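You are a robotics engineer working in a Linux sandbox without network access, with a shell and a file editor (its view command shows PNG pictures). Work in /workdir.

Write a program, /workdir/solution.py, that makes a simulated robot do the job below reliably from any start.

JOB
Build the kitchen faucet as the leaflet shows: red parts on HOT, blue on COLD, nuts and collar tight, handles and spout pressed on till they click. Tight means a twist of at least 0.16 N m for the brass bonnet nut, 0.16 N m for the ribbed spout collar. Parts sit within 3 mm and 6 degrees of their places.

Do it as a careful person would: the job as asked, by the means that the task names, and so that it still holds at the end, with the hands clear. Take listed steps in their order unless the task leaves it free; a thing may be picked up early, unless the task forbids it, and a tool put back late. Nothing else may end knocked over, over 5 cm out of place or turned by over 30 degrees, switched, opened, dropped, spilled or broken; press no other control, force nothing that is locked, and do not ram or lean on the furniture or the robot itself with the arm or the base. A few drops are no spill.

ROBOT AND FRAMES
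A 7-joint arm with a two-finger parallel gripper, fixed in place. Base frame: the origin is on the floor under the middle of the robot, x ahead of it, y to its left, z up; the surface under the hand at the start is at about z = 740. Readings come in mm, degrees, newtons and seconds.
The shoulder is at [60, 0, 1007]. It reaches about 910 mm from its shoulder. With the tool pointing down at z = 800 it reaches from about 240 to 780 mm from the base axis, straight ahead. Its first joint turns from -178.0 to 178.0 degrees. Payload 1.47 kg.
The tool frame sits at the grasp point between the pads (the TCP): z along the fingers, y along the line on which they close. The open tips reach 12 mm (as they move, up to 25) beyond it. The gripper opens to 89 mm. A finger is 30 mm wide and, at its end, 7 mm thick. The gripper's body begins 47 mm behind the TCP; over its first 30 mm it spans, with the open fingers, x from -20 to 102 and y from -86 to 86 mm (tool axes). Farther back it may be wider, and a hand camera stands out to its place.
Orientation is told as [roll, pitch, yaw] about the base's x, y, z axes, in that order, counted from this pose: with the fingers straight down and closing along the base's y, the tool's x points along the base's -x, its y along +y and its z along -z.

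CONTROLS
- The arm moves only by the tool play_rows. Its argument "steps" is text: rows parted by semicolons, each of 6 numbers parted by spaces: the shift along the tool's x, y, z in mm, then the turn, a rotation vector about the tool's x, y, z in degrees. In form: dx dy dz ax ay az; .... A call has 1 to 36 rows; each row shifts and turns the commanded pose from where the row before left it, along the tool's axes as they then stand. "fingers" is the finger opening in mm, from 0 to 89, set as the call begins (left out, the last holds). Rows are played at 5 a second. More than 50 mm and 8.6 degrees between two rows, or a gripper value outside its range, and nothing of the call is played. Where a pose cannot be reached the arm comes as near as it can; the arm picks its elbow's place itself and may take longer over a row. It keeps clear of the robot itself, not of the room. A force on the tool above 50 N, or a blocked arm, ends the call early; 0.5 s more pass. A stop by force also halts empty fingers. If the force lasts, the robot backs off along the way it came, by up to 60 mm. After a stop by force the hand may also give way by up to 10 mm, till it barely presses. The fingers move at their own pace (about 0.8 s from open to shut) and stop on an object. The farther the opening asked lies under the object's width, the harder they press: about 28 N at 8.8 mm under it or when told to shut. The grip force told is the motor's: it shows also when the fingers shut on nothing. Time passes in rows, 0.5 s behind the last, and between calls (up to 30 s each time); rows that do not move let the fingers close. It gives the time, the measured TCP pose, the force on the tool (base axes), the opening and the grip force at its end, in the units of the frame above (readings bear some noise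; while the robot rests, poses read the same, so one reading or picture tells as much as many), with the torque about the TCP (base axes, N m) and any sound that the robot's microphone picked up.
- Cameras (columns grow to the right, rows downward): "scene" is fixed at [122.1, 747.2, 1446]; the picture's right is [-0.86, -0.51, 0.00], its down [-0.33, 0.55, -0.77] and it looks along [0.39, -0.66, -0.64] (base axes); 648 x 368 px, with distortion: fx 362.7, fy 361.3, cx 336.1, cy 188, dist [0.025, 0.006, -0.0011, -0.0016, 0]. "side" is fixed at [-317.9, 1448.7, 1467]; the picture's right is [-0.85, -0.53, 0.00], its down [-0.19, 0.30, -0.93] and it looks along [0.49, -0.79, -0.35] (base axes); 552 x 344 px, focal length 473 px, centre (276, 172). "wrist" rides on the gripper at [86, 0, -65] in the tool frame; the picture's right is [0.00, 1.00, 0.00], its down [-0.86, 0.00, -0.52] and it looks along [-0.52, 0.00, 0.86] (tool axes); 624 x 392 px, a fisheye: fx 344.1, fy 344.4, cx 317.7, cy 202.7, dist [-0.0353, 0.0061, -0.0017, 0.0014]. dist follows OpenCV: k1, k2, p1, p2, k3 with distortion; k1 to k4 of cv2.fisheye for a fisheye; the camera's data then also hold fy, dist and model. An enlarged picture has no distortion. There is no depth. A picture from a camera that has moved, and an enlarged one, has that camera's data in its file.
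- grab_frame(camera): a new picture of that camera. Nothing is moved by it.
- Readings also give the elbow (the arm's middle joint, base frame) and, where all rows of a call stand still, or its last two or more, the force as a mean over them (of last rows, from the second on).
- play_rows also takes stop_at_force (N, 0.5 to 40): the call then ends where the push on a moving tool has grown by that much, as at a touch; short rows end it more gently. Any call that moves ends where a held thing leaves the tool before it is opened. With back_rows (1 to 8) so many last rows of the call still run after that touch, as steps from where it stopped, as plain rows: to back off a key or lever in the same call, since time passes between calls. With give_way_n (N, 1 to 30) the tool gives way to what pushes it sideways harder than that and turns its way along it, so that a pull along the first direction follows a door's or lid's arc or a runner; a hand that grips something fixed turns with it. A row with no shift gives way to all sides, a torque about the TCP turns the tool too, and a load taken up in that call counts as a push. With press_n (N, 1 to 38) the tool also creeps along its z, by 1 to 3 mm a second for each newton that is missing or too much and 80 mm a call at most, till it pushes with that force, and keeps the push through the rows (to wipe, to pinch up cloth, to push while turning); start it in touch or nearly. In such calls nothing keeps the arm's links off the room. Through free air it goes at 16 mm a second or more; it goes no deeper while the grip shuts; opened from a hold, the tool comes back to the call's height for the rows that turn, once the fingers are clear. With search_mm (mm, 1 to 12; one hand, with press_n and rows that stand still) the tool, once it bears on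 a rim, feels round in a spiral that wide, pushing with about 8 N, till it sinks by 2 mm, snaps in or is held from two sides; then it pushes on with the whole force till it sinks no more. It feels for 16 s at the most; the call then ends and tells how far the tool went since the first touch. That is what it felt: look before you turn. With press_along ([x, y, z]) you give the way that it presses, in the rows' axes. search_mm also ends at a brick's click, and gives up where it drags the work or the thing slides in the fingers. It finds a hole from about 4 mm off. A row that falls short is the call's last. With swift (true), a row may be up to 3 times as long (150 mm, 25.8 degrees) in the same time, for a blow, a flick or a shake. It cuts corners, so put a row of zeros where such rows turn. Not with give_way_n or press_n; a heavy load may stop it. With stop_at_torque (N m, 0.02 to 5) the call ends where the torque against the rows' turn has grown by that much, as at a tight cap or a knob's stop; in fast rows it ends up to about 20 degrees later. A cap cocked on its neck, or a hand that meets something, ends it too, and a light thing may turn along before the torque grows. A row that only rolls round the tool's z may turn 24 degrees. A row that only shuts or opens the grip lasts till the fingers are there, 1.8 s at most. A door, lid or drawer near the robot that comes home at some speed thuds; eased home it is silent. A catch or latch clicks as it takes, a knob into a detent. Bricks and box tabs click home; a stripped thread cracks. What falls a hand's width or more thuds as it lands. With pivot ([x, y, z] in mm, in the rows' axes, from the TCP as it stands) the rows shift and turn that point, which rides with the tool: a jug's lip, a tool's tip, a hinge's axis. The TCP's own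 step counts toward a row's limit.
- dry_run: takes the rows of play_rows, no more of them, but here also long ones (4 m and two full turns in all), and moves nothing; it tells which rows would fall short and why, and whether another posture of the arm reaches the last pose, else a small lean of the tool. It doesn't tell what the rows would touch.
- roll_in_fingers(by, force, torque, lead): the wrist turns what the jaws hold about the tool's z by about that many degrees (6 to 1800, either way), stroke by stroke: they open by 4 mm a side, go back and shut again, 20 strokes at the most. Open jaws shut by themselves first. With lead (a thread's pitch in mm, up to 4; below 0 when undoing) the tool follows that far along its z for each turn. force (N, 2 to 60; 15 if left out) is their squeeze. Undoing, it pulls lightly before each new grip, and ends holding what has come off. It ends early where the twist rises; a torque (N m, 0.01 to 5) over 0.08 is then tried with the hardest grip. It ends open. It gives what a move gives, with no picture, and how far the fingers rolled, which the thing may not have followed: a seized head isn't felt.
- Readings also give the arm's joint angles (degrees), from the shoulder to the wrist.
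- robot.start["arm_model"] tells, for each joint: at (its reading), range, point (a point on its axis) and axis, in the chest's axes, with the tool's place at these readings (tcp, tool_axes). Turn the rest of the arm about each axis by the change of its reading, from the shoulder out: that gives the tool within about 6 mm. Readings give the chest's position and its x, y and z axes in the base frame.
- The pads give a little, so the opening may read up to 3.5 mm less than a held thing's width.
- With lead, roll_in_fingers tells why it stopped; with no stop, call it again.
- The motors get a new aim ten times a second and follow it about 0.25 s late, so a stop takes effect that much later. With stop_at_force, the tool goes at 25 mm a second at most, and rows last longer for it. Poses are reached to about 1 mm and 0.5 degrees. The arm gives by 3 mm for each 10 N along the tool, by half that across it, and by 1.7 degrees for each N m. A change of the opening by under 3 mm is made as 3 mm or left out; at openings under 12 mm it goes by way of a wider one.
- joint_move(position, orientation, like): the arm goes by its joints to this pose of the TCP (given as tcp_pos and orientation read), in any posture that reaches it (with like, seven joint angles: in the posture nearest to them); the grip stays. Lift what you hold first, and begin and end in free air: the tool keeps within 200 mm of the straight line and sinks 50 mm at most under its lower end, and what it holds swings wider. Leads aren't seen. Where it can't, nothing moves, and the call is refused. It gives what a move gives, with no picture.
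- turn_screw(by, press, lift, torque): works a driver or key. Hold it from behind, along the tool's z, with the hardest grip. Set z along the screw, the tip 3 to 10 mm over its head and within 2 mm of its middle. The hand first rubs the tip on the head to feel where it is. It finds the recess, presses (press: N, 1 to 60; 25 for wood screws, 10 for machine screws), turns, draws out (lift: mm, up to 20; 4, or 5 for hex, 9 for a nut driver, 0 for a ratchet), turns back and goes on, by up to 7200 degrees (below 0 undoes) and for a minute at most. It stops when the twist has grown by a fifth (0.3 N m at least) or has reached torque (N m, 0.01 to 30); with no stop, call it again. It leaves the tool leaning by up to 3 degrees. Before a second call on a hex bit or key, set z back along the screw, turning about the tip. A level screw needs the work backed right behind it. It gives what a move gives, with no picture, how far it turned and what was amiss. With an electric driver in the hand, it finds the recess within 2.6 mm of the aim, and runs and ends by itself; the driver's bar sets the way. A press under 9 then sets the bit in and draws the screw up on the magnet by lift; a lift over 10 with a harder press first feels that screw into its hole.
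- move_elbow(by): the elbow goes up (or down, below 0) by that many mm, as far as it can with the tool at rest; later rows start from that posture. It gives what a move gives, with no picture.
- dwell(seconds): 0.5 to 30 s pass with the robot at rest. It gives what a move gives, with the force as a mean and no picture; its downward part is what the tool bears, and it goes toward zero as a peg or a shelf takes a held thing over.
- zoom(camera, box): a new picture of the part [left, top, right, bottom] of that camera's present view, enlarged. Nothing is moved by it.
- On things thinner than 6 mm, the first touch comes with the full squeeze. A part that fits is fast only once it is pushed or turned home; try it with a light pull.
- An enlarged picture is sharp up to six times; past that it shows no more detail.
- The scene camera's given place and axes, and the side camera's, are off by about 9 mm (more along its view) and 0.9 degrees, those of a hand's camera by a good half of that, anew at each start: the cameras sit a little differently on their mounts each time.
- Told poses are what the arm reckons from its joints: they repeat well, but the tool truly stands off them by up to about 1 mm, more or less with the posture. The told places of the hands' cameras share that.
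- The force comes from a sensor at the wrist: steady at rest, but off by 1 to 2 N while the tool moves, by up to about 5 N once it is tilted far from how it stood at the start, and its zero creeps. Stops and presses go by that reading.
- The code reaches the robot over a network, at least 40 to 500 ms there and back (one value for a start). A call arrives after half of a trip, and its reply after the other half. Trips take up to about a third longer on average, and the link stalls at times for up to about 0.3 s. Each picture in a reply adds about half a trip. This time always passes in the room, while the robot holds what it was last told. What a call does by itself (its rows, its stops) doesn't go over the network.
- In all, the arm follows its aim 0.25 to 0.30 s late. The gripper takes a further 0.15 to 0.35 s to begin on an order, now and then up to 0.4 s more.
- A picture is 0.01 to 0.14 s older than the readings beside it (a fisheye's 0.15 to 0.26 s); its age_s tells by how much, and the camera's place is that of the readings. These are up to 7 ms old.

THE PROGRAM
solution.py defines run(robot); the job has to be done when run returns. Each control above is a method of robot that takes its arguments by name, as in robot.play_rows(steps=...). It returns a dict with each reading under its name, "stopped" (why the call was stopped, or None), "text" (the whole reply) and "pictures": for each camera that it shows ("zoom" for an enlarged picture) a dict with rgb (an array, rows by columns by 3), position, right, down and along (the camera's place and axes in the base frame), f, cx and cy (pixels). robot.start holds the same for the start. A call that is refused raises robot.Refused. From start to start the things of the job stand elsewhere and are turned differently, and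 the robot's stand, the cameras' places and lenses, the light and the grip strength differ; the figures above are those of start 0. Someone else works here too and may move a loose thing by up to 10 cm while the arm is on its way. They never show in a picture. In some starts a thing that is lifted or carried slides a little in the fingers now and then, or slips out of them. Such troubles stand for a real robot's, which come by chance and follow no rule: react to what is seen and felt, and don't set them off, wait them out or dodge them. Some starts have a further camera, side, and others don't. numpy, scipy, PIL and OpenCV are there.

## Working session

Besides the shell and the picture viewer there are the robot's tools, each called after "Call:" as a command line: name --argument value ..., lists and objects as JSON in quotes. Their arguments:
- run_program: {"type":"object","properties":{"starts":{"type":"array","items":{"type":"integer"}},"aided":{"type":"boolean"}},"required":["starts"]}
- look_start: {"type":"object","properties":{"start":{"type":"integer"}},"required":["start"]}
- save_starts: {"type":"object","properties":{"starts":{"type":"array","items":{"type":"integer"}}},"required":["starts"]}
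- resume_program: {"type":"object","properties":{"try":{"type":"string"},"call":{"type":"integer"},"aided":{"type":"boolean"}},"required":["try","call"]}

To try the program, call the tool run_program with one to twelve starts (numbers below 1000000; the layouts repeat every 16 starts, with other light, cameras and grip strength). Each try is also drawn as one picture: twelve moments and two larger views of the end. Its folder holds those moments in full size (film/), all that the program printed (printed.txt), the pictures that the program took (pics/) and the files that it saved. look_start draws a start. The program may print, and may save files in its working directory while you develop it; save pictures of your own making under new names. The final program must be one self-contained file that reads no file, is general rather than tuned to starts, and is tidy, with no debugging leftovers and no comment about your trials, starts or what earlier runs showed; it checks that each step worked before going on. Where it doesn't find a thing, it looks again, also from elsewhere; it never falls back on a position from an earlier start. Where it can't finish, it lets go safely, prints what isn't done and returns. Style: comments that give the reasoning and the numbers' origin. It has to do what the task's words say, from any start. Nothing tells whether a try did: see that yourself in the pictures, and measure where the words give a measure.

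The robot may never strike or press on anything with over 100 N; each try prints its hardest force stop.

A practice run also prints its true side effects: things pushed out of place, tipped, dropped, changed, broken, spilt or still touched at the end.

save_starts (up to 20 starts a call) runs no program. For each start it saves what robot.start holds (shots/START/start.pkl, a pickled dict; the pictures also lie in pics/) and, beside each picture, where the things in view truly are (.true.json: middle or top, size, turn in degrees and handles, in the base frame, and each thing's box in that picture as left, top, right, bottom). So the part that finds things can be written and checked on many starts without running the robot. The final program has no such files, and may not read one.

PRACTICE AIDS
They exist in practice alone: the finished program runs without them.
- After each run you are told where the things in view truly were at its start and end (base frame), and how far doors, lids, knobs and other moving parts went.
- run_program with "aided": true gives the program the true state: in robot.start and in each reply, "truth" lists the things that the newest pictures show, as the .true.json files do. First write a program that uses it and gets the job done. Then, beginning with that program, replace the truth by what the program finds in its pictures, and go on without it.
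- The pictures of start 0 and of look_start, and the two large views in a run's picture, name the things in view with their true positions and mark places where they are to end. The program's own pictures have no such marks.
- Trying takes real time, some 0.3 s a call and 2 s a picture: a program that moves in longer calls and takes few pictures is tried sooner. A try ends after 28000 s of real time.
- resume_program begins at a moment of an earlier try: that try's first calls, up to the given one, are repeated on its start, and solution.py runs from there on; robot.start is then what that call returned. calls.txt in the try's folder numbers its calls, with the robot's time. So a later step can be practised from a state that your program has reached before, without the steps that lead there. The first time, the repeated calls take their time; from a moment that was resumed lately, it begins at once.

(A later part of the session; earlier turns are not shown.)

View /workdir/runs/048_start126/film.png

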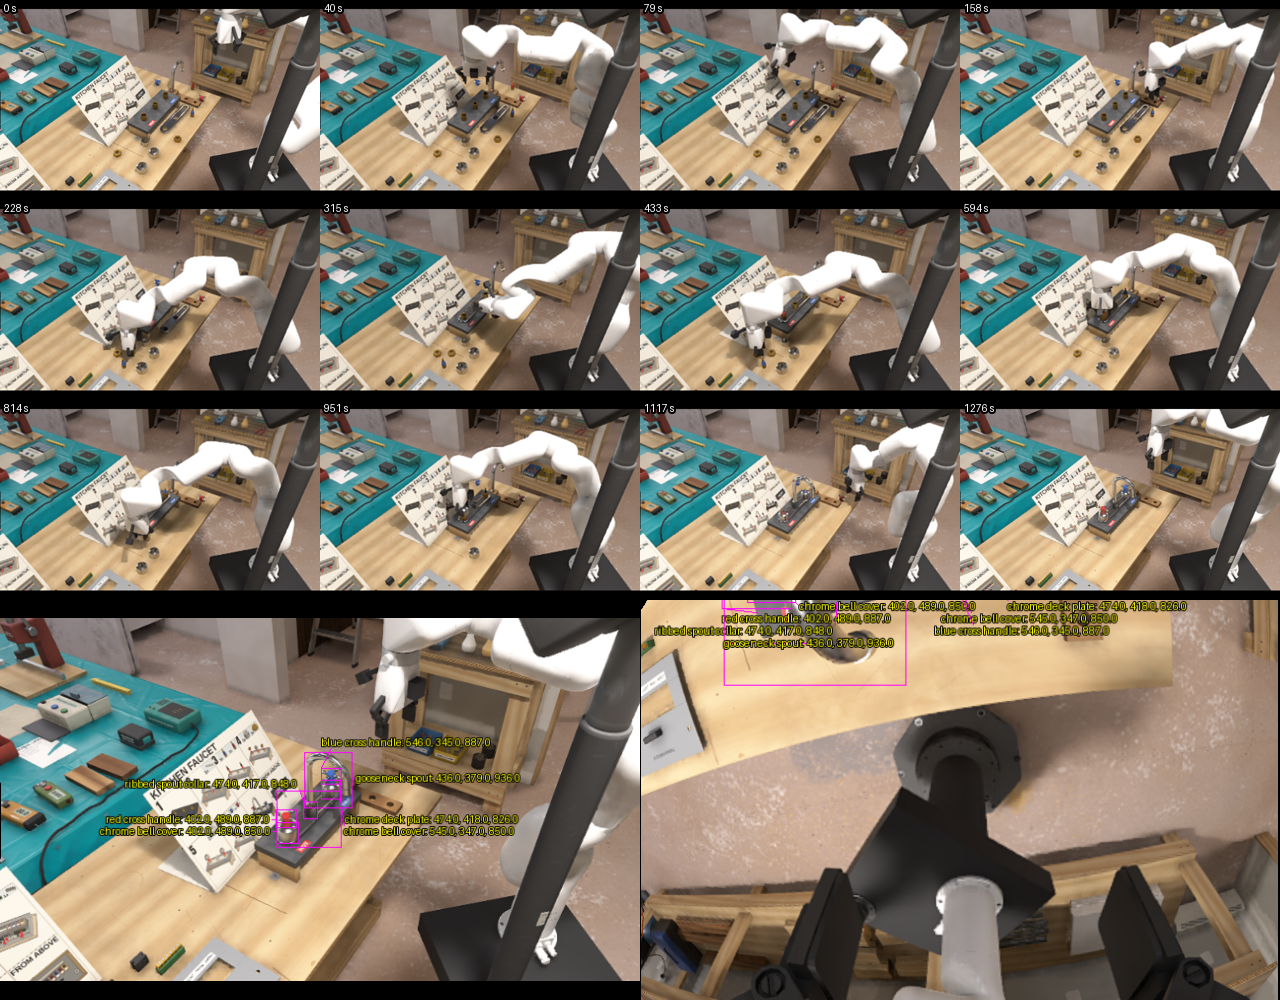

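View /workdir/runs/048_start130/film.png

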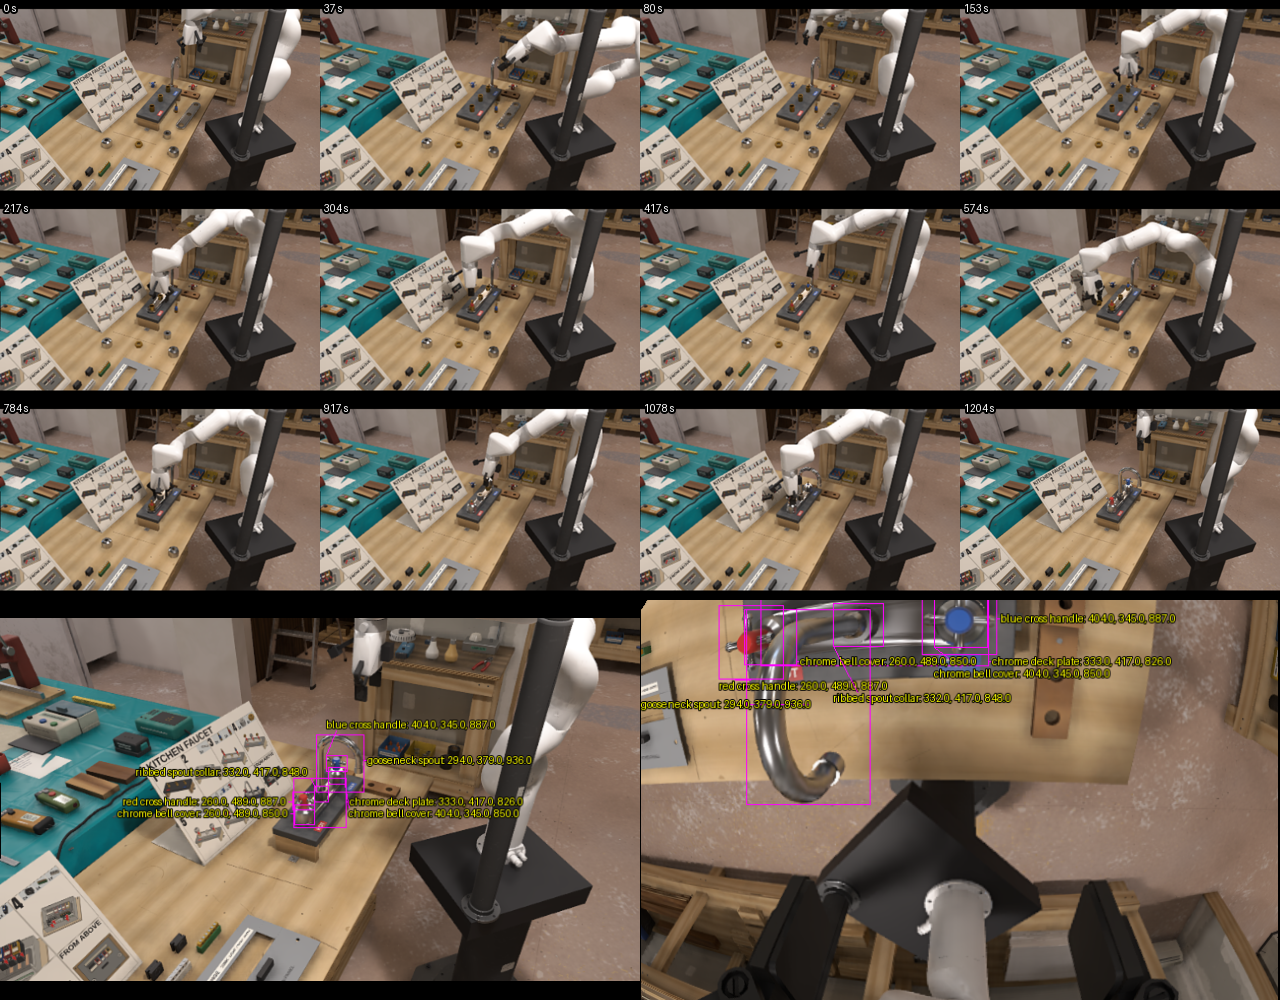

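```bash
cd /workdir; ls runs/048_start130 | head; head -c 1500 runs/048_start130/calls.txt; cmp solution.py dev/final_048.py && echo same
```

```text
calls.txt
film
film.png
pics
printed.txt
solution.py
1 1.5 s play_rows
2 5.2 s joint_move
3 7.5 s play_rows
4 8.8 s dwell
5 9.0 s grab_frame
6 13.9 s play_rows
7 15.2 s dwell
8 15.4 s zoom
9 17.4 s dwell
10 17.6 s grab_frame
11 19.5 s play_rows
12 20.7 s dwell
13 20.9 s zoom
14 24.5 s play_rows
15 25.7 s dwell
16 25.9 s zoom
17 27.8 s dwell
18 28.0 s grab_frame
19 30.7 s play_rows
20 31.9 s dwell
21 32.2 s zoom
22 36.9 s play_rows
23 38.0 s move_elbow
24 39.2 s dwell
25 39.5 s zoom
26 41.3 s dwell
27 41.5 s grab_frame
28 44.6 s play_rows
29 45.9 s move_elbow
30 47.2 s dwell
31 47.4 s zoom
32 50.7 s play_rows
33 51.9 s dwell
34 52.1 s zoom
35 54.1 s dwell
36 54.4 s grab_frame
37 60.0 s play_rows
38 61.2 s move_elbow
39 62.4 s dwell
40 62.6 s grab_frame
41 66.6 s play_rows
42 67.8 s dwell
43 68.0 s grab_frame
44 74.6 s play_rows
45 75.9 s move_elbow
46 77.1 s dwell
47 77.3 s grab_frame
48 79.9 s play_rows
49 81.1 s dwell
50 81.4 s grab_frame
51 82.6 s play_rows
52 85.2 s play_rows
53 86.1 s play_rows
54 87.3 s dwell
55 87.6 s grab_frame
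56 90.5 s play_rows
57 91.7 s move_elbow
58 92.9 s dwell
59 93.1 s grab_frame
60 127.5 s play_rows
61 128.7 s dwell
62 128.9 s zoom
63 132.8 s play_rows
64 134.1 s dwell
65 134.3 s zoom
66 138.3 s play_rows
67 139.4 s move_elbow
68 140.6 s dwell
69 140.9 s zoom
70 143.1 s play_rows
71 144.4 s dwell
72 144.6 s zoom
73 147.9 s play_rows
74 149.1 s dwell
75 149.3 s zoom
76 153.0 s play_rows
77 154.2 s dwell
78 154.5 s zoom
79 158.4 s play_rows
80 159.7 s dwell
81 160.0 s zoom
82 164.1 s play_rows
83 same
```

Call:
run_program --starts '[136,137,138,139,140,141,142,143,144,145,146,147]' --aided false

```text
start 136: the program ran to its end; ended at 1218 s after 781 calls; force stops 0; side effects: none; picture: runs/049_start136/film.png
truly, at the start (base frame, mm): chrome deck plate middle [277.0, 360.0, 746.0], turned -46.0 degrees; red valve cartridge middle [521.0, 226.0, 771.0], turned -147.0 degrees; chrome bell cover middle [246.0, 505.0, 758.0], turned 150.0 degrees; blue valve cartridge middle [472.0, 239.0, 771.0], turned -60.0 degrees; chrome bell cover middle [228.0, 641.0, 758.0], turned -149.0 degrees; brass bonnet nut middle [129.0, 466.0, 747.0], turned 119.0 degrees; brass bonnet nut middle [419.0, 664.0, 747.0], turned -32.0 degrees; red cross handle middle [520.0, 28.0, 756.0], turned -147.0 degrees; blue cross handle middle [608.0, 155.0, 756.0], turned 99.0 degrees; ribbed spout collar middle [357.0, 610.0, 755.0], turned 24.0 degrees; gooseneck spout middle [659.0, 204.0, 847.0], turned 45.0 degrees
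truly, at the end (base frame, mm): chrome deck plate middle [439.0, 382.0, 826.0], turned -45.0 degrees; red valve cartridge middle [367.0, 453.0, 859.0], turned -57.0 degrees; chrome bell cover middle [510.0, 310.0, 850.0], turned 91.0 degrees; blue valve cartridge middle [510.0, 310.0, 859.0], turned -60.0 degrees; chrome bell cover middle [367.0, 454.0, 850.0], turned -174.0 degrees; brass bonnet nut middle [510.0, 310.0, 853.0], turned 78.0 degrees; red cross handle middle [367.0, 454.0, 887.0], turned -45.0 degrees; blue cross handle middle [510.0, 310.0, 887.0], turned 135.0 degrees; ribbed spout collar middle [438.0, 382.0, 848.0], turned -3.0 degrees; gooseneck spout middle [400.0, 344.0, 936.0], turned -45.0 degrees
the faucet is built

start 137: the program ran to its end; ended at 1065 s after 785 calls; force stops 0; side effects: none; picture: runs/049_start137/film.png
truly, at the start (base frame, mm): chrome deck plate middle [283.0, 378.0, 746.0], turned -35.0 degrees; red valve cartridge middle [331.0, 217.0, 771.0], turned -160.0 degrees; chrome bell cover middle [200.0, 617.0, 758.0], turned 135.0 degrees; blue valve cartridge middle [452.0, 107.0, 771.0], turned -156.0 degrees; chrome bell cover middle [151.0, 691.0, 758.0], turned -1.0 degrees; brass bonnet nut middle [143.0, 582.0, 747.0], turned -38.0 degrees; brass bonnet nut middle [484.0, 477.0, 747.0], turned -169.0 degrees; red cross handle middle [497.0, 160.0, 756.0], turned -81.0 degrees; blue cross handle middle [644.0, 330.0, 756.0], turned 6.0 degrees; ribbed spout collar middle [315.0, 632.0, 755.0], turned -108.0 degrees; gooseneck spout middle [588.0, 275.0, 847.0], turned 45.0 degrees
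truly, at the end (base frame, mm): chrome deck plate middle [368.0, 452.0, 826.0], turned -45.0 degrees; red valve cartridge middle [296.0, 524.0, 859.0], turned -131.0 degrees; chrome bell cover middle [296.0, 524.0, 850.0], turned 104.0 degrees; blue valve cartridge middle [439.0, 381.0, 859.0], turned -125.0 degrees; chrome bell cover middle [440.0, 382.0, 850.0], turned -30.0 degrees; brass bonnet nut middle [296.0, 524.0, 853.0], turned -15.0 degrees; red cross handle middle [296.0, 524.0, 887.0], turned -45.0 degrees; blue cross handle middle [439.0, 381.0, 887.0], turned 45.0 degrees; ribbed spout collar middle [368.0, 453.0, 848.0], turned -109.0 degrees; gooseneck spout middle [329.0, 415.0, 936.0], turned -46.0 degrees
the faucet is built

start 138: the program ran to its end; ended at 1300 s after 797 calls; force stops 0; side effects: none; picture: runs/049_start138/film.png
truly, at the start (base frame, mm): chrome deck plate middle [455.0, 124.0, 746.0], turned -24.0 degrees; red valve cartridge middle [755.0, 114.0, 771.0], turned -104.0 degrees; chrome bell cover middle [449.0, 421.0, 758.0], turned -166.0 degrees; blue valve cartridge middle [750.0, -68.0, 771.0], turned 166.0 degrees; chrome bell cover middle [256.0, 308.0, 758.0], turned 93.0 degrees; brass bonnet nut middle [308.0, 243.0, 747.0], turned 175.0 degrees; brass bonnet nut middle [562.0, 327.0, 747.0], turned 101.0 degrees; red cross handle middle [691.0, -123.0, 756.0], turned 19.0 degrees; blue cross handle middle [605.0, 12.0, 756.0], turned -12.0 degrees; ribbed spout collar middle [398.0, 366.0, 755.0], turned 52.0 degrees; gooseneck spout middle [800.0, -8.0, 847.0], turned 45.0 degrees
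truly, at the end (base frame, mm): chrome deck plate middle [579.0, 169.0, 826.0], turned -45.0 degrees; chrome bell cover middle [508.0, 242.0, 850.0], turned 164.0 degrees; blue valve cartridge middle [651.0, 98.0, 859.0], turned -164.0 degrees; chrome bell cover middle [652.0, 98.0, 850.0], turned 32.0 degrees; brass bonnet nut middle [508.0, 242.0, 852.0], turned 163.0 degrees; brass bonnet nut middle [652.0, 98.0, 852.0], turned 47.0 degrees; red cross handle middle [508.0, 242.0, 887.0], turned 45.0 degrees; blue cross handle middle [652.0, 98.0, 887.0], turned 135.0 degrees; ribbed spout collar middle [580.0, 170.0, 848.0], turned 25.0 degrees; gooseneck spout middle [542.0, 131.0, 936.0], turned -45.0 degrees
the faucet is built

start 139: the program ran to its end; ended at 1395 s after 838 calls; force stops 0; side effects: none; picture: runs/049_start139/film.png
truly, at the start (base frame, mm): chrome deck plate middle [415.0, 186.0, 746.0], turned -91.0 degrees; red valve cartridge middle [515.0, -146.0, 771.0], turned -110.0 degrees; chrome bell cover middle [363.0, 388.0, 758.0], turned 148.0 degrees; blue valve cartridge middle [694.0, -133.0, 771.0], turned -164.0 degrees; chrome bell cover middle [603.0, 523.0, 758.0], turned 9.0 degrees; brass bonnet nut middle [635.0, 443.0, 747.0], turned -43.0 degrees; brass bonnet nut middle [391.0, 462.0, 747.0], turned -104.0 degrees; red cross handle middle [347.0, -141.0, 756.0], turned -161.0 degrees; blue cross handle middle [357.0, -10.0, 756.0], turned -125.0 degrees; ribbed spout collar middle [566.0, 395.0, 755.0], turned 140.0 degrees; gooseneck spout middle [560.0, -122.0, 847.0], turned 0.0 degrees
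truly, at the end (base frame, mm): chrome deck plate middle [530.0, 159.0, 826.0], turned -90.0 degrees; chrome bell cover middle [530.0, 59.0, 850.0], turned 88.0 degrees; blue valve cartridge middle [530.0, 58.0, 859.0], turned -134.0 degrees; chrome bell cover middle [530.0, 262.0, 850.0], turned 9.0 degrees; brass bonnet nut middle [530.0, 58.0, 853.0], turned -86.0 degrees; brass bonnet nut middle [530.0, 261.0, 852.0], turned -123.0 degrees; red cross handle middle [530.0, 261.0, 887.0], turned -90.0 degrees; blue cross handle middle [530.0, 58.0, 887.0], turned 0.0 degrees; ribbed spout collar middle [530.0, 160.0, 848.0], turned 100.0 degrees; gooseneck spout middle [476.0, 160.0, 936.0], turned -90.0 degrees
the faucet is built

start 140: the program ran to its end; ended at 1220 s after 852 calls; force stops 0; side effects: none; picture: runs/049_start140/film.png
truly, at the start (base frame, mm): chrome deck plate middle [315.0, 346.0, 746.0], turned 139.0 degrees; red valve cartridge middle [657.0, 455.0, 771.0], turned -115.0 degrees; chrome bell cover middle [111.0, 565.0, 758.0], turned -169.0 degrees; blue valve cartridge middle [385.0, 191.0, 771.0], turned -179.0 degrees; chrome bell cover middle [216.0, 743.0, 758.0], turned 107.0 degrees; brass bonnet nut middle [163.0, 472.0, 747.0], turned 128.0 degrees; brass bonnet nut middle [174.0, 632.0, 747.0], turned -139.0 degrees; red cross handle middle [449.0, 162.0, 756.0], turned -60.0 degrees; blue cross handle middle [541.0, 228.0, 756.0], turned -52.0 degrees; ribbed spout collar middle [54.0, 617.0, 755.0], turned -81.0 degrees; gooseneck spout middle [588.0, 275.0, 847.0], turned 45.0 degrees
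truly, at the end (base frame, mm): chrome deck plate middle [367.0, 453.0, 826.0], turned 135.0 degrees; red valve cartridge middle [296.0, 524.0, 859.0], turned -86.0 degrees; chrome bell cover middle [295.0, 524.0, 850.0], turned 161.0 degrees; blue valve cartridge middle [439.0, 381.0, 859.0], turned -178.0 degrees; chrome bell cover middle [439.0, 381.0, 850.0], turned 77.0 degrees; brass bonnet nut middle [439.0, 381.0, 852.0], turned 15.0 degrees; brass bonnet nut middle [296.0, 524.0, 852.0], turned -136.0 degrees; red cross handle middle [296.0, 524.0, 887.0], turned 45.0 degrees; blue cross handle middle [439.0, 381.0, 887.0], turned 45.0 degrees; ribbed spout collar middle [368.0, 453.0, 848.0], turned -111.0 degrees; gooseneck spout middle [328.0, 414.0, 936.0], turned -46.0 degrees
the faucet is built

start 141: the program ran to its end; ended at 1464 s after 886 calls; force stops 0; side effects: none; picture: runs/049_start141/film.png
truly, at the start (base frame, mm): chrome deck plate middle [509.0, 40.0, 746.0], turned -117.0 degrees; red valve cartridge middle [426.0, -116.0, 771.0], turned 117.0 degrees; chrome bell cover middle [702.0, 442.0, 758.0], turned 143.0 degrees; blue valve cartridge middle [722.0, -166.0, 771.0], turned 69.0 degrees; chrome bell cover middle [470.0, 265.0, 758.0], turned -42.0 degrees; brass bonnet nut middle [554.0, 388.0, 747.0], turned -31.0 degrees; brass bonnet nut middle [544.0, 212.0, 747.0], turned 85.0 degrees; red cross handle middle [486.0, -235.0, 756.0], turned -90.0 degrees; blue cross handle middle [591.0, -227.0, 756.0], turned 28.0 degrees; ribbed spout collar middle [620.0, 306.0, 755.0], turned 57.0 degrees; gooseneck spout middle [660.0, -222.0, 847.0], turned 0.0 degrees
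truly, at the end (base frame, mm): chrome deck plate middle [631.0, 59.0, 826.0], turned -90.0 degrees; red valve cartridge middle [630.0, 162.0, 859.0], turned 146.0 degrees; chrome bell cover middle [629.0, 162.0, 850.0], turned 113.0 degrees; chrome bell cover middle [630.0, -42.0, 850.0], turned -72.0 degrees; brass bonnet nut middle [630.0, 162.0, 852.0], turned -147.0 degrees; brass bonnet nut middle [630.0, -42.0, 853.0], turned -89.0 degrees; red cross handle middle [630.0, 162.0, 887.0], turned 0.0 degrees; blue cross handle middle [630.0, -42.0, 887.0], turned 90.0 degrees; ribbed spout collar middle [630.0, 60.0, 848.0], turned 30.0 degrees; gooseneck spout middle [576.0, 60.0, 936.0], turned -90.0 degrees
red handle: the red handle is not where it was; trying again
the faucet is built

start 142: the program ran to its end; ended at 1207 s after 872 calls; force stops 0; side effects: none; picture: runs/049_start142/film.png
truly, at the start (base frame, mm): chrome deck plate middle [448.0, 312.0, 746.0], turned 133.0 degrees; red valve cartridge middle [687.0, 141.0, 771.0], turned -4.0 degrees; chrome bell cover middle [233.0, 471.0, 758.0], turned 168.0 degrees; blue valve cartridge middle [449.0, 216.0, 771.0], turned 174.0 degrees; chrome bell cover middle [163.0, 539.0, 758.0], turned 119.0 degrees; brass bonnet nut middle [298.0, 339.0, 747.0], turned 167.0 degrees; brass bonnet nut middle [276.0, 641.0, 747.0], turned 132.0 degrees; red cross handle middle [565.0, 121.0, 756.0], turned -78.0 degrees; blue cross handle middle [786.0, 347.0, 756.0], turned 21.0 degrees; ribbed spout collar middle [309.0, 501.0, 755.0], turned -68.0 degrees; gooseneck spout middle [694.0, 239.0, 847.0], turned 45.0 degrees
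truly, at the end (base frame, mm): chrome deck plate middle [473.0, 417.0, 826.0], turned -45.0 degrees; red valve cartridge middle [402.0, 489.0, 859.0], turned 27.0 degrees; chrome bell cover middle [546.0, 346.0, 850.0], turned 139.0 degrees; blue valve cartridge middle [546.0, 345.0, 859.0], turned 175.0 degrees; chrome bell cover middle [402.0, 490.0, 850.0], turned 89.0 degrees; brass bonnet nut middle [402.0, 489.0, 853.0], turned -161.0 degrees; brass bonnet nut middle [546.0, 345.0, 852.0], turned 21.0 degrees; red cross handle middle [402.0, 489.0, 887.0], turned -135.0 degrees; blue cross handle middle [546.0, 345.0, 887.0], turned 45.0 degrees; ribbed spout collar middle [474.0, 417.0, 848.0], turned -157.0 degrees; gooseneck spout middle [435.0, 379.0, 936.0], turned -45.0 degrees
the faucet is built

start 143: the program ran to its end; ended at 1352 s after 967 calls; force stops 0; side effects: none; picture: runs/049_start143/film.png
truly, at the start (base frame, mm): chrome deck plate middle [487.0, -44.0, 746.0], turned -85.0 degrees; red valve cartridge middle [496.0, -212.0, 771.0], turned 99.0 degrees; chrome bell cover middle [454.0, 301.0, 758.0], turned -70.0 degrees; blue valve cartridge middle [417.0, -131.0, 771.0], turned 46.0 degrees; chrome bell cover middle [446.0, 207.0, 758.0], turned 128.0 degrees; brass bonnet nut middle [589.0, 215.0, 747.0], turned 67.0 degrees; brass bonnet nut middle [538.0, 280.0, 747.0], turned -1.0 degrees; red cross handle middle [676.0, -326.0, 756.0], turned 165.0 degrees; blue cross handle middle [536.0, -388.0, 756.0], turned 49.0 degrees; ribbed spout collar middle [671.0, 88.0, 755.0], turned -71.0 degrees; gooseneck spout middle [610.0, -322.0, 847.0], turned 0.0 degrees
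truly, at the end (base frame, mm): chrome deck plate middle [580.0, -39.0, 826.0], turned 90.0 degrees; red valve cartridge middle [580.0, 62.0, 859.0], turned 98.0 degrees; chrome bell cover middle [580.0, -142.0, 850.0], turned -130.0 degrees; blue valve cartridge middle [580.0, -142.0, 859.0], turned -123.0 degrees; chrome bell cover middle [580.0, 62.0, 850.0], turned 98.0 degrees; brass bonnet nut middle [580.0, 61.0, 852.0], turned 31.0 degrees; brass bonnet nut middle [580.0, -142.0, 853.0], turned -58.0 degrees; red cross handle middle [580.0, 61.0, 887.0], turned -90.0 degrees; blue cross handle middle [580.0, -142.0, 887.0], turned 0.0 degrees; ribbed spout collar middle [580.0, -40.0, 848.0], turned -97.0 degrees; gooseneck spout middle [524.0, -40.0, 935.0], turned -90.0 degrees
blue cartridge: the blue cartridge slipped out of the fingers; trying again
the faucet is built

start 144: the program ran to its end; ended at 1359 s after 862 calls; force stops 0; side effects: none; picture: runs/049_start144/film.png
truly, at the start (base frame, mm): chrome deck plate middle [433.0, 167.0, 746.0], turned -82.0 degrees; red valve cartridge middle [355.0, 69.0, 771.0], turned -26.0 degrees; chrome bell cover middle [376.0, 374.0, 758.0], turned -144.0 degrees; blue valve cartridge middle [613.0, -22.0, 771.0], turned 2.0 degrees; chrome bell cover middle [564.0, 414.0, 758.0], turned -172.0 degrees; brass bonnet nut middle [372.0, 450.0, 747.0], turned -173.0 degrees; brass bonnet nut middle [479.0, 376.0, 747.0], turned 36.0 degrees; red cross handle middle [457.0, -76.0, 756.0], turned -117.0 degrees; blue cross handle middle [418.0, -211.0, 756.0], turned 146.0 degrees; ribbed spout collar middle [609.0, 314.0, 755.0], turned -47.0 degrees; gooseneck spout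 middle [560.0, -172.0, 847.0], turned 0.0 degrees
truly, at the end (base frame, mm): chrome deck plate middle [529.0, 110.0, 826.0], turned -90.0 degrees; red valve cartridge middle [530.0, 212.0, 859.0], turned -25.0 degrees; chrome bell cover middle [530.0, 212.0, 850.0], turned -164.0 degrees; chrome bell cover middle [530.0, 9.0, 850.0], turned 158.0 degrees; brass bonnet nut middle [530.0, 8.0, 853.0], turned 153.0 degrees; brass bonnet nut middle [530.0, 211.0, 852.0], turned -59.0 degrees; red cross handle middle [530.0, 211.0, 887.0], turned 0.0 degrees; blue cross handle middle [530.0, 8.0, 887.0], turned 179.0 degrees; ribbed spout collar middle [530.0, 110.0, 848.0], turned -84.0 degrees; gooseneck spout middle [476.0, 109.0, 936.0], turned -90.0 degrees
bell: the bell slipped out of the fingers; trying again
red handle: the red handle slid in the fingers; trying again
the faucet is built

start 145: the program ran to its end; ended at 1964 s after 1156 calls; force stops 0; side effects: none; picture: runs/049_start145/film.png
truly, at the start (base frame, mm): chrome deck plate middle [307.0, 155.0, 746.0], turned -95.0 degrees; red valve cartridge middle [563.0, 53.0, 771.0], turned -147.0 degrees; chrome bell cover middle [347.0, 407.0, 758.0], turned -123.0 degrees; blue valve cartridge middle [353.0, -57.0, 771.0], turned -41.0 degrees; chrome bell cover middle [579.0, 471.0, 758.0], turned -77.0 degrees; brass bonnet nut middle [273.0, 456.0, 747.0], turned 19.0 degrees; brass bonnet nut middle [584.0, 334.0, 747.0], turned 41.0 degrees; red cross handle middle [357.0, -187.0, 756.0], turned -145.0 degrees; blue cross handle middle [452.0, -189.0, 756.0], turned 180.0 degrees; ribbed spout collar middle [511.0, 405.0, 755.0], turned -100.0 degrees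; gooseneck spout middle [510.0, -172.0, 847.0], turned 0.0 degrees
truly, at the end (base frame, mm): chrome deck plate middle [481.0, 109.0, 826.0], turned -90.0 degrees; chrome bell cover middle [481.0, 8.0, 850.0], turned 178.0 degrees; blue valve cartridge middle [480.0, 8.0, 859.0], turned -34.0 degrees; chrome bell cover middle [481.0, 212.0, 850.0], turned -84.0 degrees; brass bonnet nut middle [480.0, 8.0, 852.0], turned -12.0 degrees; brass bonnet nut middle [480.0, 211.0, 852.0], turned -28.0 degrees; red cross handle middle [480.0, 211.0, 887.0], turned 0.0 degrees; blue cross handle middle [480.0, 8.0, 887.0], turned -90.0 degrees; ribbed spout collar middle [480.0, 110.0, 848.0], turned -129.0 degrees; gooseneck spout middle [426.0, 110.0, 936.0], turned -90.0 degrees; faucet leaflet middle [737.0, 53.0, 873.0], turned -83.0 degrees
blue cartridge: the blue cartridge slid in the fingers; trying again
nut: the nut slipped out of the fingers; trying again
the faucet is built

start 146: the program ran to its end; ended at 1003 s after 691 calls; force stops 0; side effects: none; picture: runs/049_start146/film.png
truly, at the start (base frame, mm): chrome deck plate middle [241.0, 280.0, 746.0], turned 131.0 degrees; red valve cartridge middle [501.0, 350.0, 771.0], turned 39.0 degrees; chrome bell cover middle [173.0, 750.0, 758.0], turned 157.0 degrees; blue valve cartridge middle [298.0, 335.0, 771.0], turned -17.0 degrees; chrome bell cover middle [7.0, 466.0, 758.0], turned -99.0 degrees; brass bonnet nut middle [116.0, 605.0, 747.0], turned -79.0 degrees; red cross handle middle [485.0, 143.0, 756.0], turned 164.0 degrees; blue cross handle middle [601.0, 381.0, 756.0], turned 127.0 degrees; ribbed spout collar middle [123.0, 453.0, 755.0], turned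 -129.0 degrees; gooseneck spout middle [553.0, 239.0, 847.0], turned 45.0 degrees; steel panel cover middle [-93.0, 709.0, 764.0], turned -45.0 degrees
truly, at the end (base frame, mm): chrome deck plate middle [332.0, 417.0, 826.0], turned 135.0 degrees; chrome bell cover middle [403.0, 345.0, 850.0], turned 128.0 degrees; blue valve cartridge middle [404.0, 345.0, 859.0], turned 13.0 degrees; chrome bell cover middle [261.0, 489.0, 850.0], turned -129.0 degrees; brass bonnet nut middle [260.0, 489.0, 853.0], turned -72.0 degrees; red cross handle middle [260.0, 489.0, 887.0], turned -134.0 degrees; blue cross handle middle [404.0, 345.0, 887.0], turned -135.0 degrees; ribbed spout collar middle [332.0, 417.0, 848.0], turned -156.0 degrees; gooseneck spout middle [294.0, 378.0, 936.0], turned -44.0 degrees
the faucet is built

start 147: the program ran to its end; ended at 1186 s after 805 calls; force stops 0; side effects: none; picture: runs/049_start147/film.png
truly, at the start (base frame, mm): chrome deck plate middle [410.0, -289.0, 746.0], turned -127.0 degrees; red valve cartridge middle [460.0, -668.0, 771.0], turned -45.0 degrees; chrome bell cover middle [689.0, -88.0, 758.0], turned -1.0 degrees; blue valve cartridge middle [368.0, -452.0, 771.0], turned -87.0 degrees; chrome bell cover middle [568.0, -191.0, 758.0], turned 34.0 degrees; brass bonnet nut middle [881.0, -274.0, 747.0], turned 130.0 degrees; brass bonnet nut middle [771.0, -160.0, 747.0], turned 147.0 degrees; red cross handle middle [204.0, -472.0, 756.0], turned -13.0 degrees; blue cross handle middle [297.0, -529.0, 756.0], turned -118.0 degrees; ribbed spout collar middle [716.0, -288.0, 755.0], turned 2.0 degrees; gooseneck spout middle [345.0, -588.0, 847.0], turned -45.0 degrees
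truly, at the end (base frame, mm): chrome deck plate middle [523.0, -367.0, 826.0], turned -135.0 degrees; red valve cartridge middle [595.0, -296.0, 859.0], turned 14.0 degrees; chrome bell cover middle [595.0, -296.0, 850.0], turned -30.0 degrees; blue valve cartridge middle [451.0, -439.0, 859.0], turned -177.0 degrees; chrome bell cover middle [451.0, -440.0, 850.0], turned 35.0 degrees; brass bonnet nut middle [451.0, -440.0, 853.0], turned 74.0 degrees; brass bonnet nut middle [595.0, -296.0, 852.0], turned 118.0 degrees; red cross handle middle [595.0, -296.0, 887.0], turned 45.0 degrees; blue cross handle middle [451.0, -440.0, 887.0], turned -45.0 degrees; ribbed spout collar middle [523.0, -368.0, 848.0], turned -27.0 degrees; gooseneck spout middle [484.0, -330.0, 936.0], turned -134.0 degrees
the faucet is built
```

View /workdir/runs/049_start145/film.png

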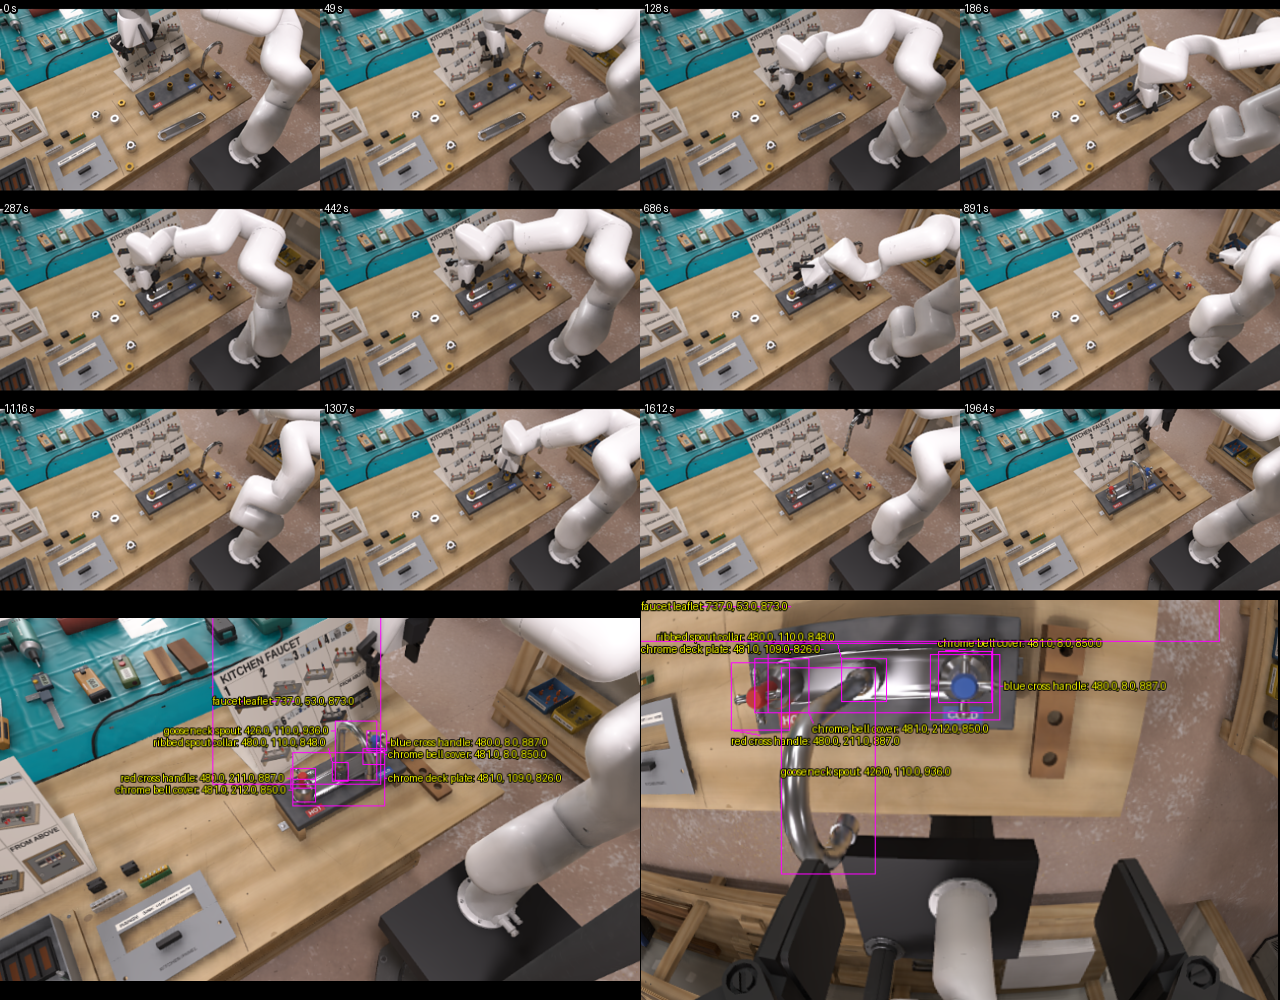

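```bash
cd /workdir
cmp solution.py dev/final_048.py && cmp solution.py runs/049_start147/solution.py && echo "same file as run"
grep -nE "open\(|pickle|imwrite|imread|truth|trace|TODO|debug|np\.(save|load)|\bstarts? [0-9]|earlier run|trial" solution.py
grep -n "print(" solution.py
for d in runs/048_* runs/049_*; do echo "$d: $(tr '\n' '|' < $d/printed.txt | cut -c1-160)"; done
python3 - <<'EOF'
import cv2,numpy as np
ims=[]
for s in (136,137,138,139,141,143,144,146):
    im=cv2.imread(f'/workdir/runs/049_start{s}/film.png')[400:600,960:1280]
    im=cv2.resize(im,None,fx=1.5,fy=1.5,interpolation=cv2.INTER_CUBIC); cv2.putText(im,str(s),(200,20),0,.7,(0,255,255),2); ims.append(im)
cv2.imwrite('/tmp/ends.png',np.vstack([np.hstack(ims[:4]),np.hstack(ims[4:])]))
EOF
```

```text
same file as run
2304:                print(f'{part}: {trouble}; trying again')
2500:            print(f'could not {stage.__name__.replace("_", " ")}: {error}')
2502:    print('not done: ' + ', '.join(left) if left else 'the faucet is built')
runs/048_start124: the faucet is built|
runs/048_start125: the faucet is built|
runs/048_start126: plate: the plate slipped out of the fingers; trying again|the faucet is built|
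runs/048_start127: bell: the bell slipped out of the fingers; trying again|the faucet is built|
runs/048_start128: the faucet is built|
runs/048_start129: the faucet is built|
runs/048_start130: the faucet is built|
runs/048_start131: the faucet is built|
runs/048_start132: the faucet is built|
runs/048_start133: the faucet is built|
runs/048_start134: nut: the nut is not where it was; trying again|the faucet is built|
runs/048_start135: the faucet is built|
runs/049_start136: the faucet is built|
runs/049_start137: the faucet is built|
runs/049_start138: the faucet is built|
runs/049_start139: the faucet is built|
runs/049_start140: the faucet is built|
runs/049_start141: red handle: the red handle is not where it was; trying again|the faucet is built|
runs/049_start142: the faucet is built|
runs/049_start143: blue cartridge: the blue cartridge slipped out of the fingers; trying again|the faucet is built|
runs/049_start144: bell: the bell slipped out of the fingers; trying again|red handle: the red handle slid in the fingers; trying again|the faucet is built|
runs/049_start145: blue cartridge: the blue cartridge slid in the fingers; trying again|nut: the nut slipped out of the fingers; trying again|the faucet is built|
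runs/049_start146: the faucet is built|
runs/049_start147: the faucet is built|
```

View /tmp/ends.png

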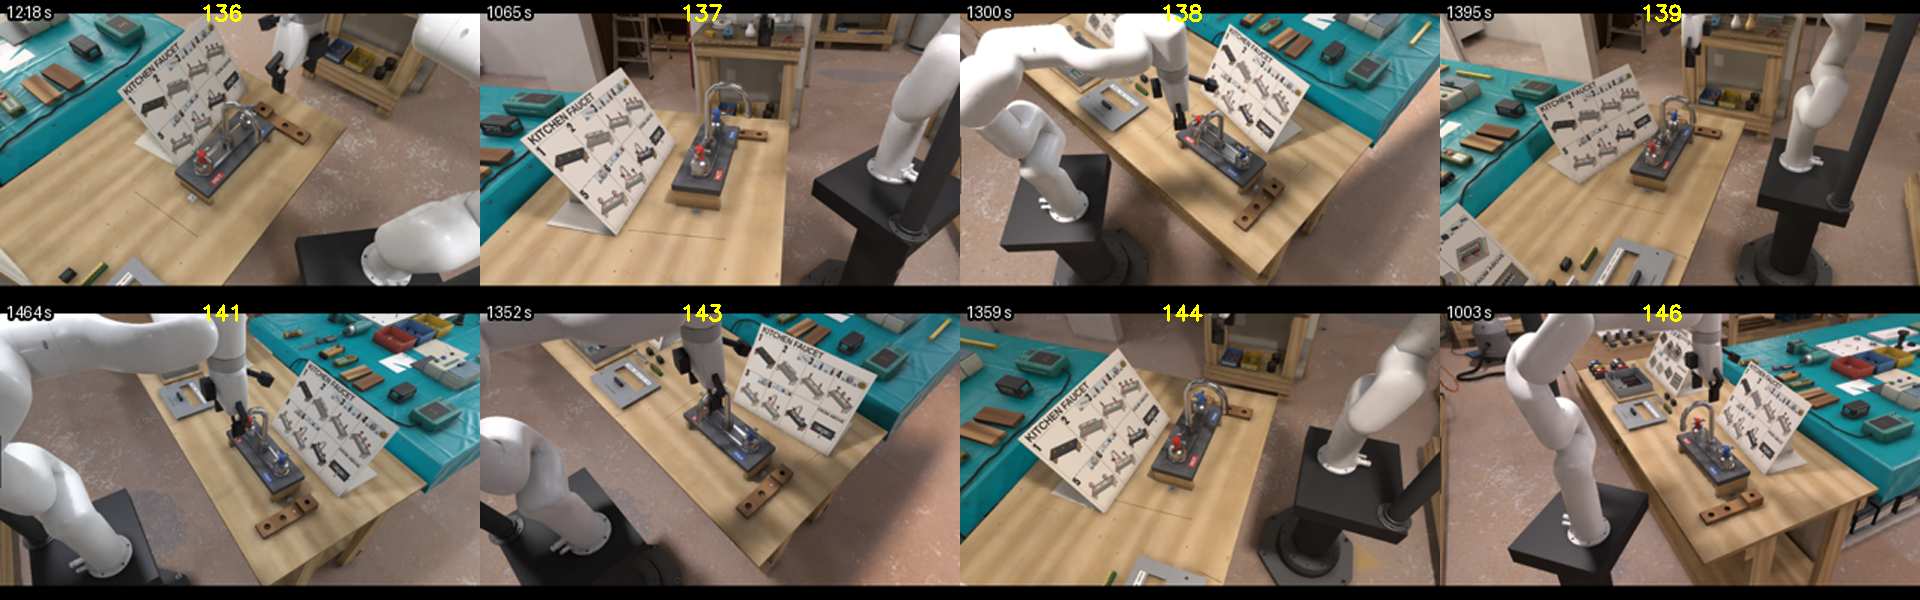

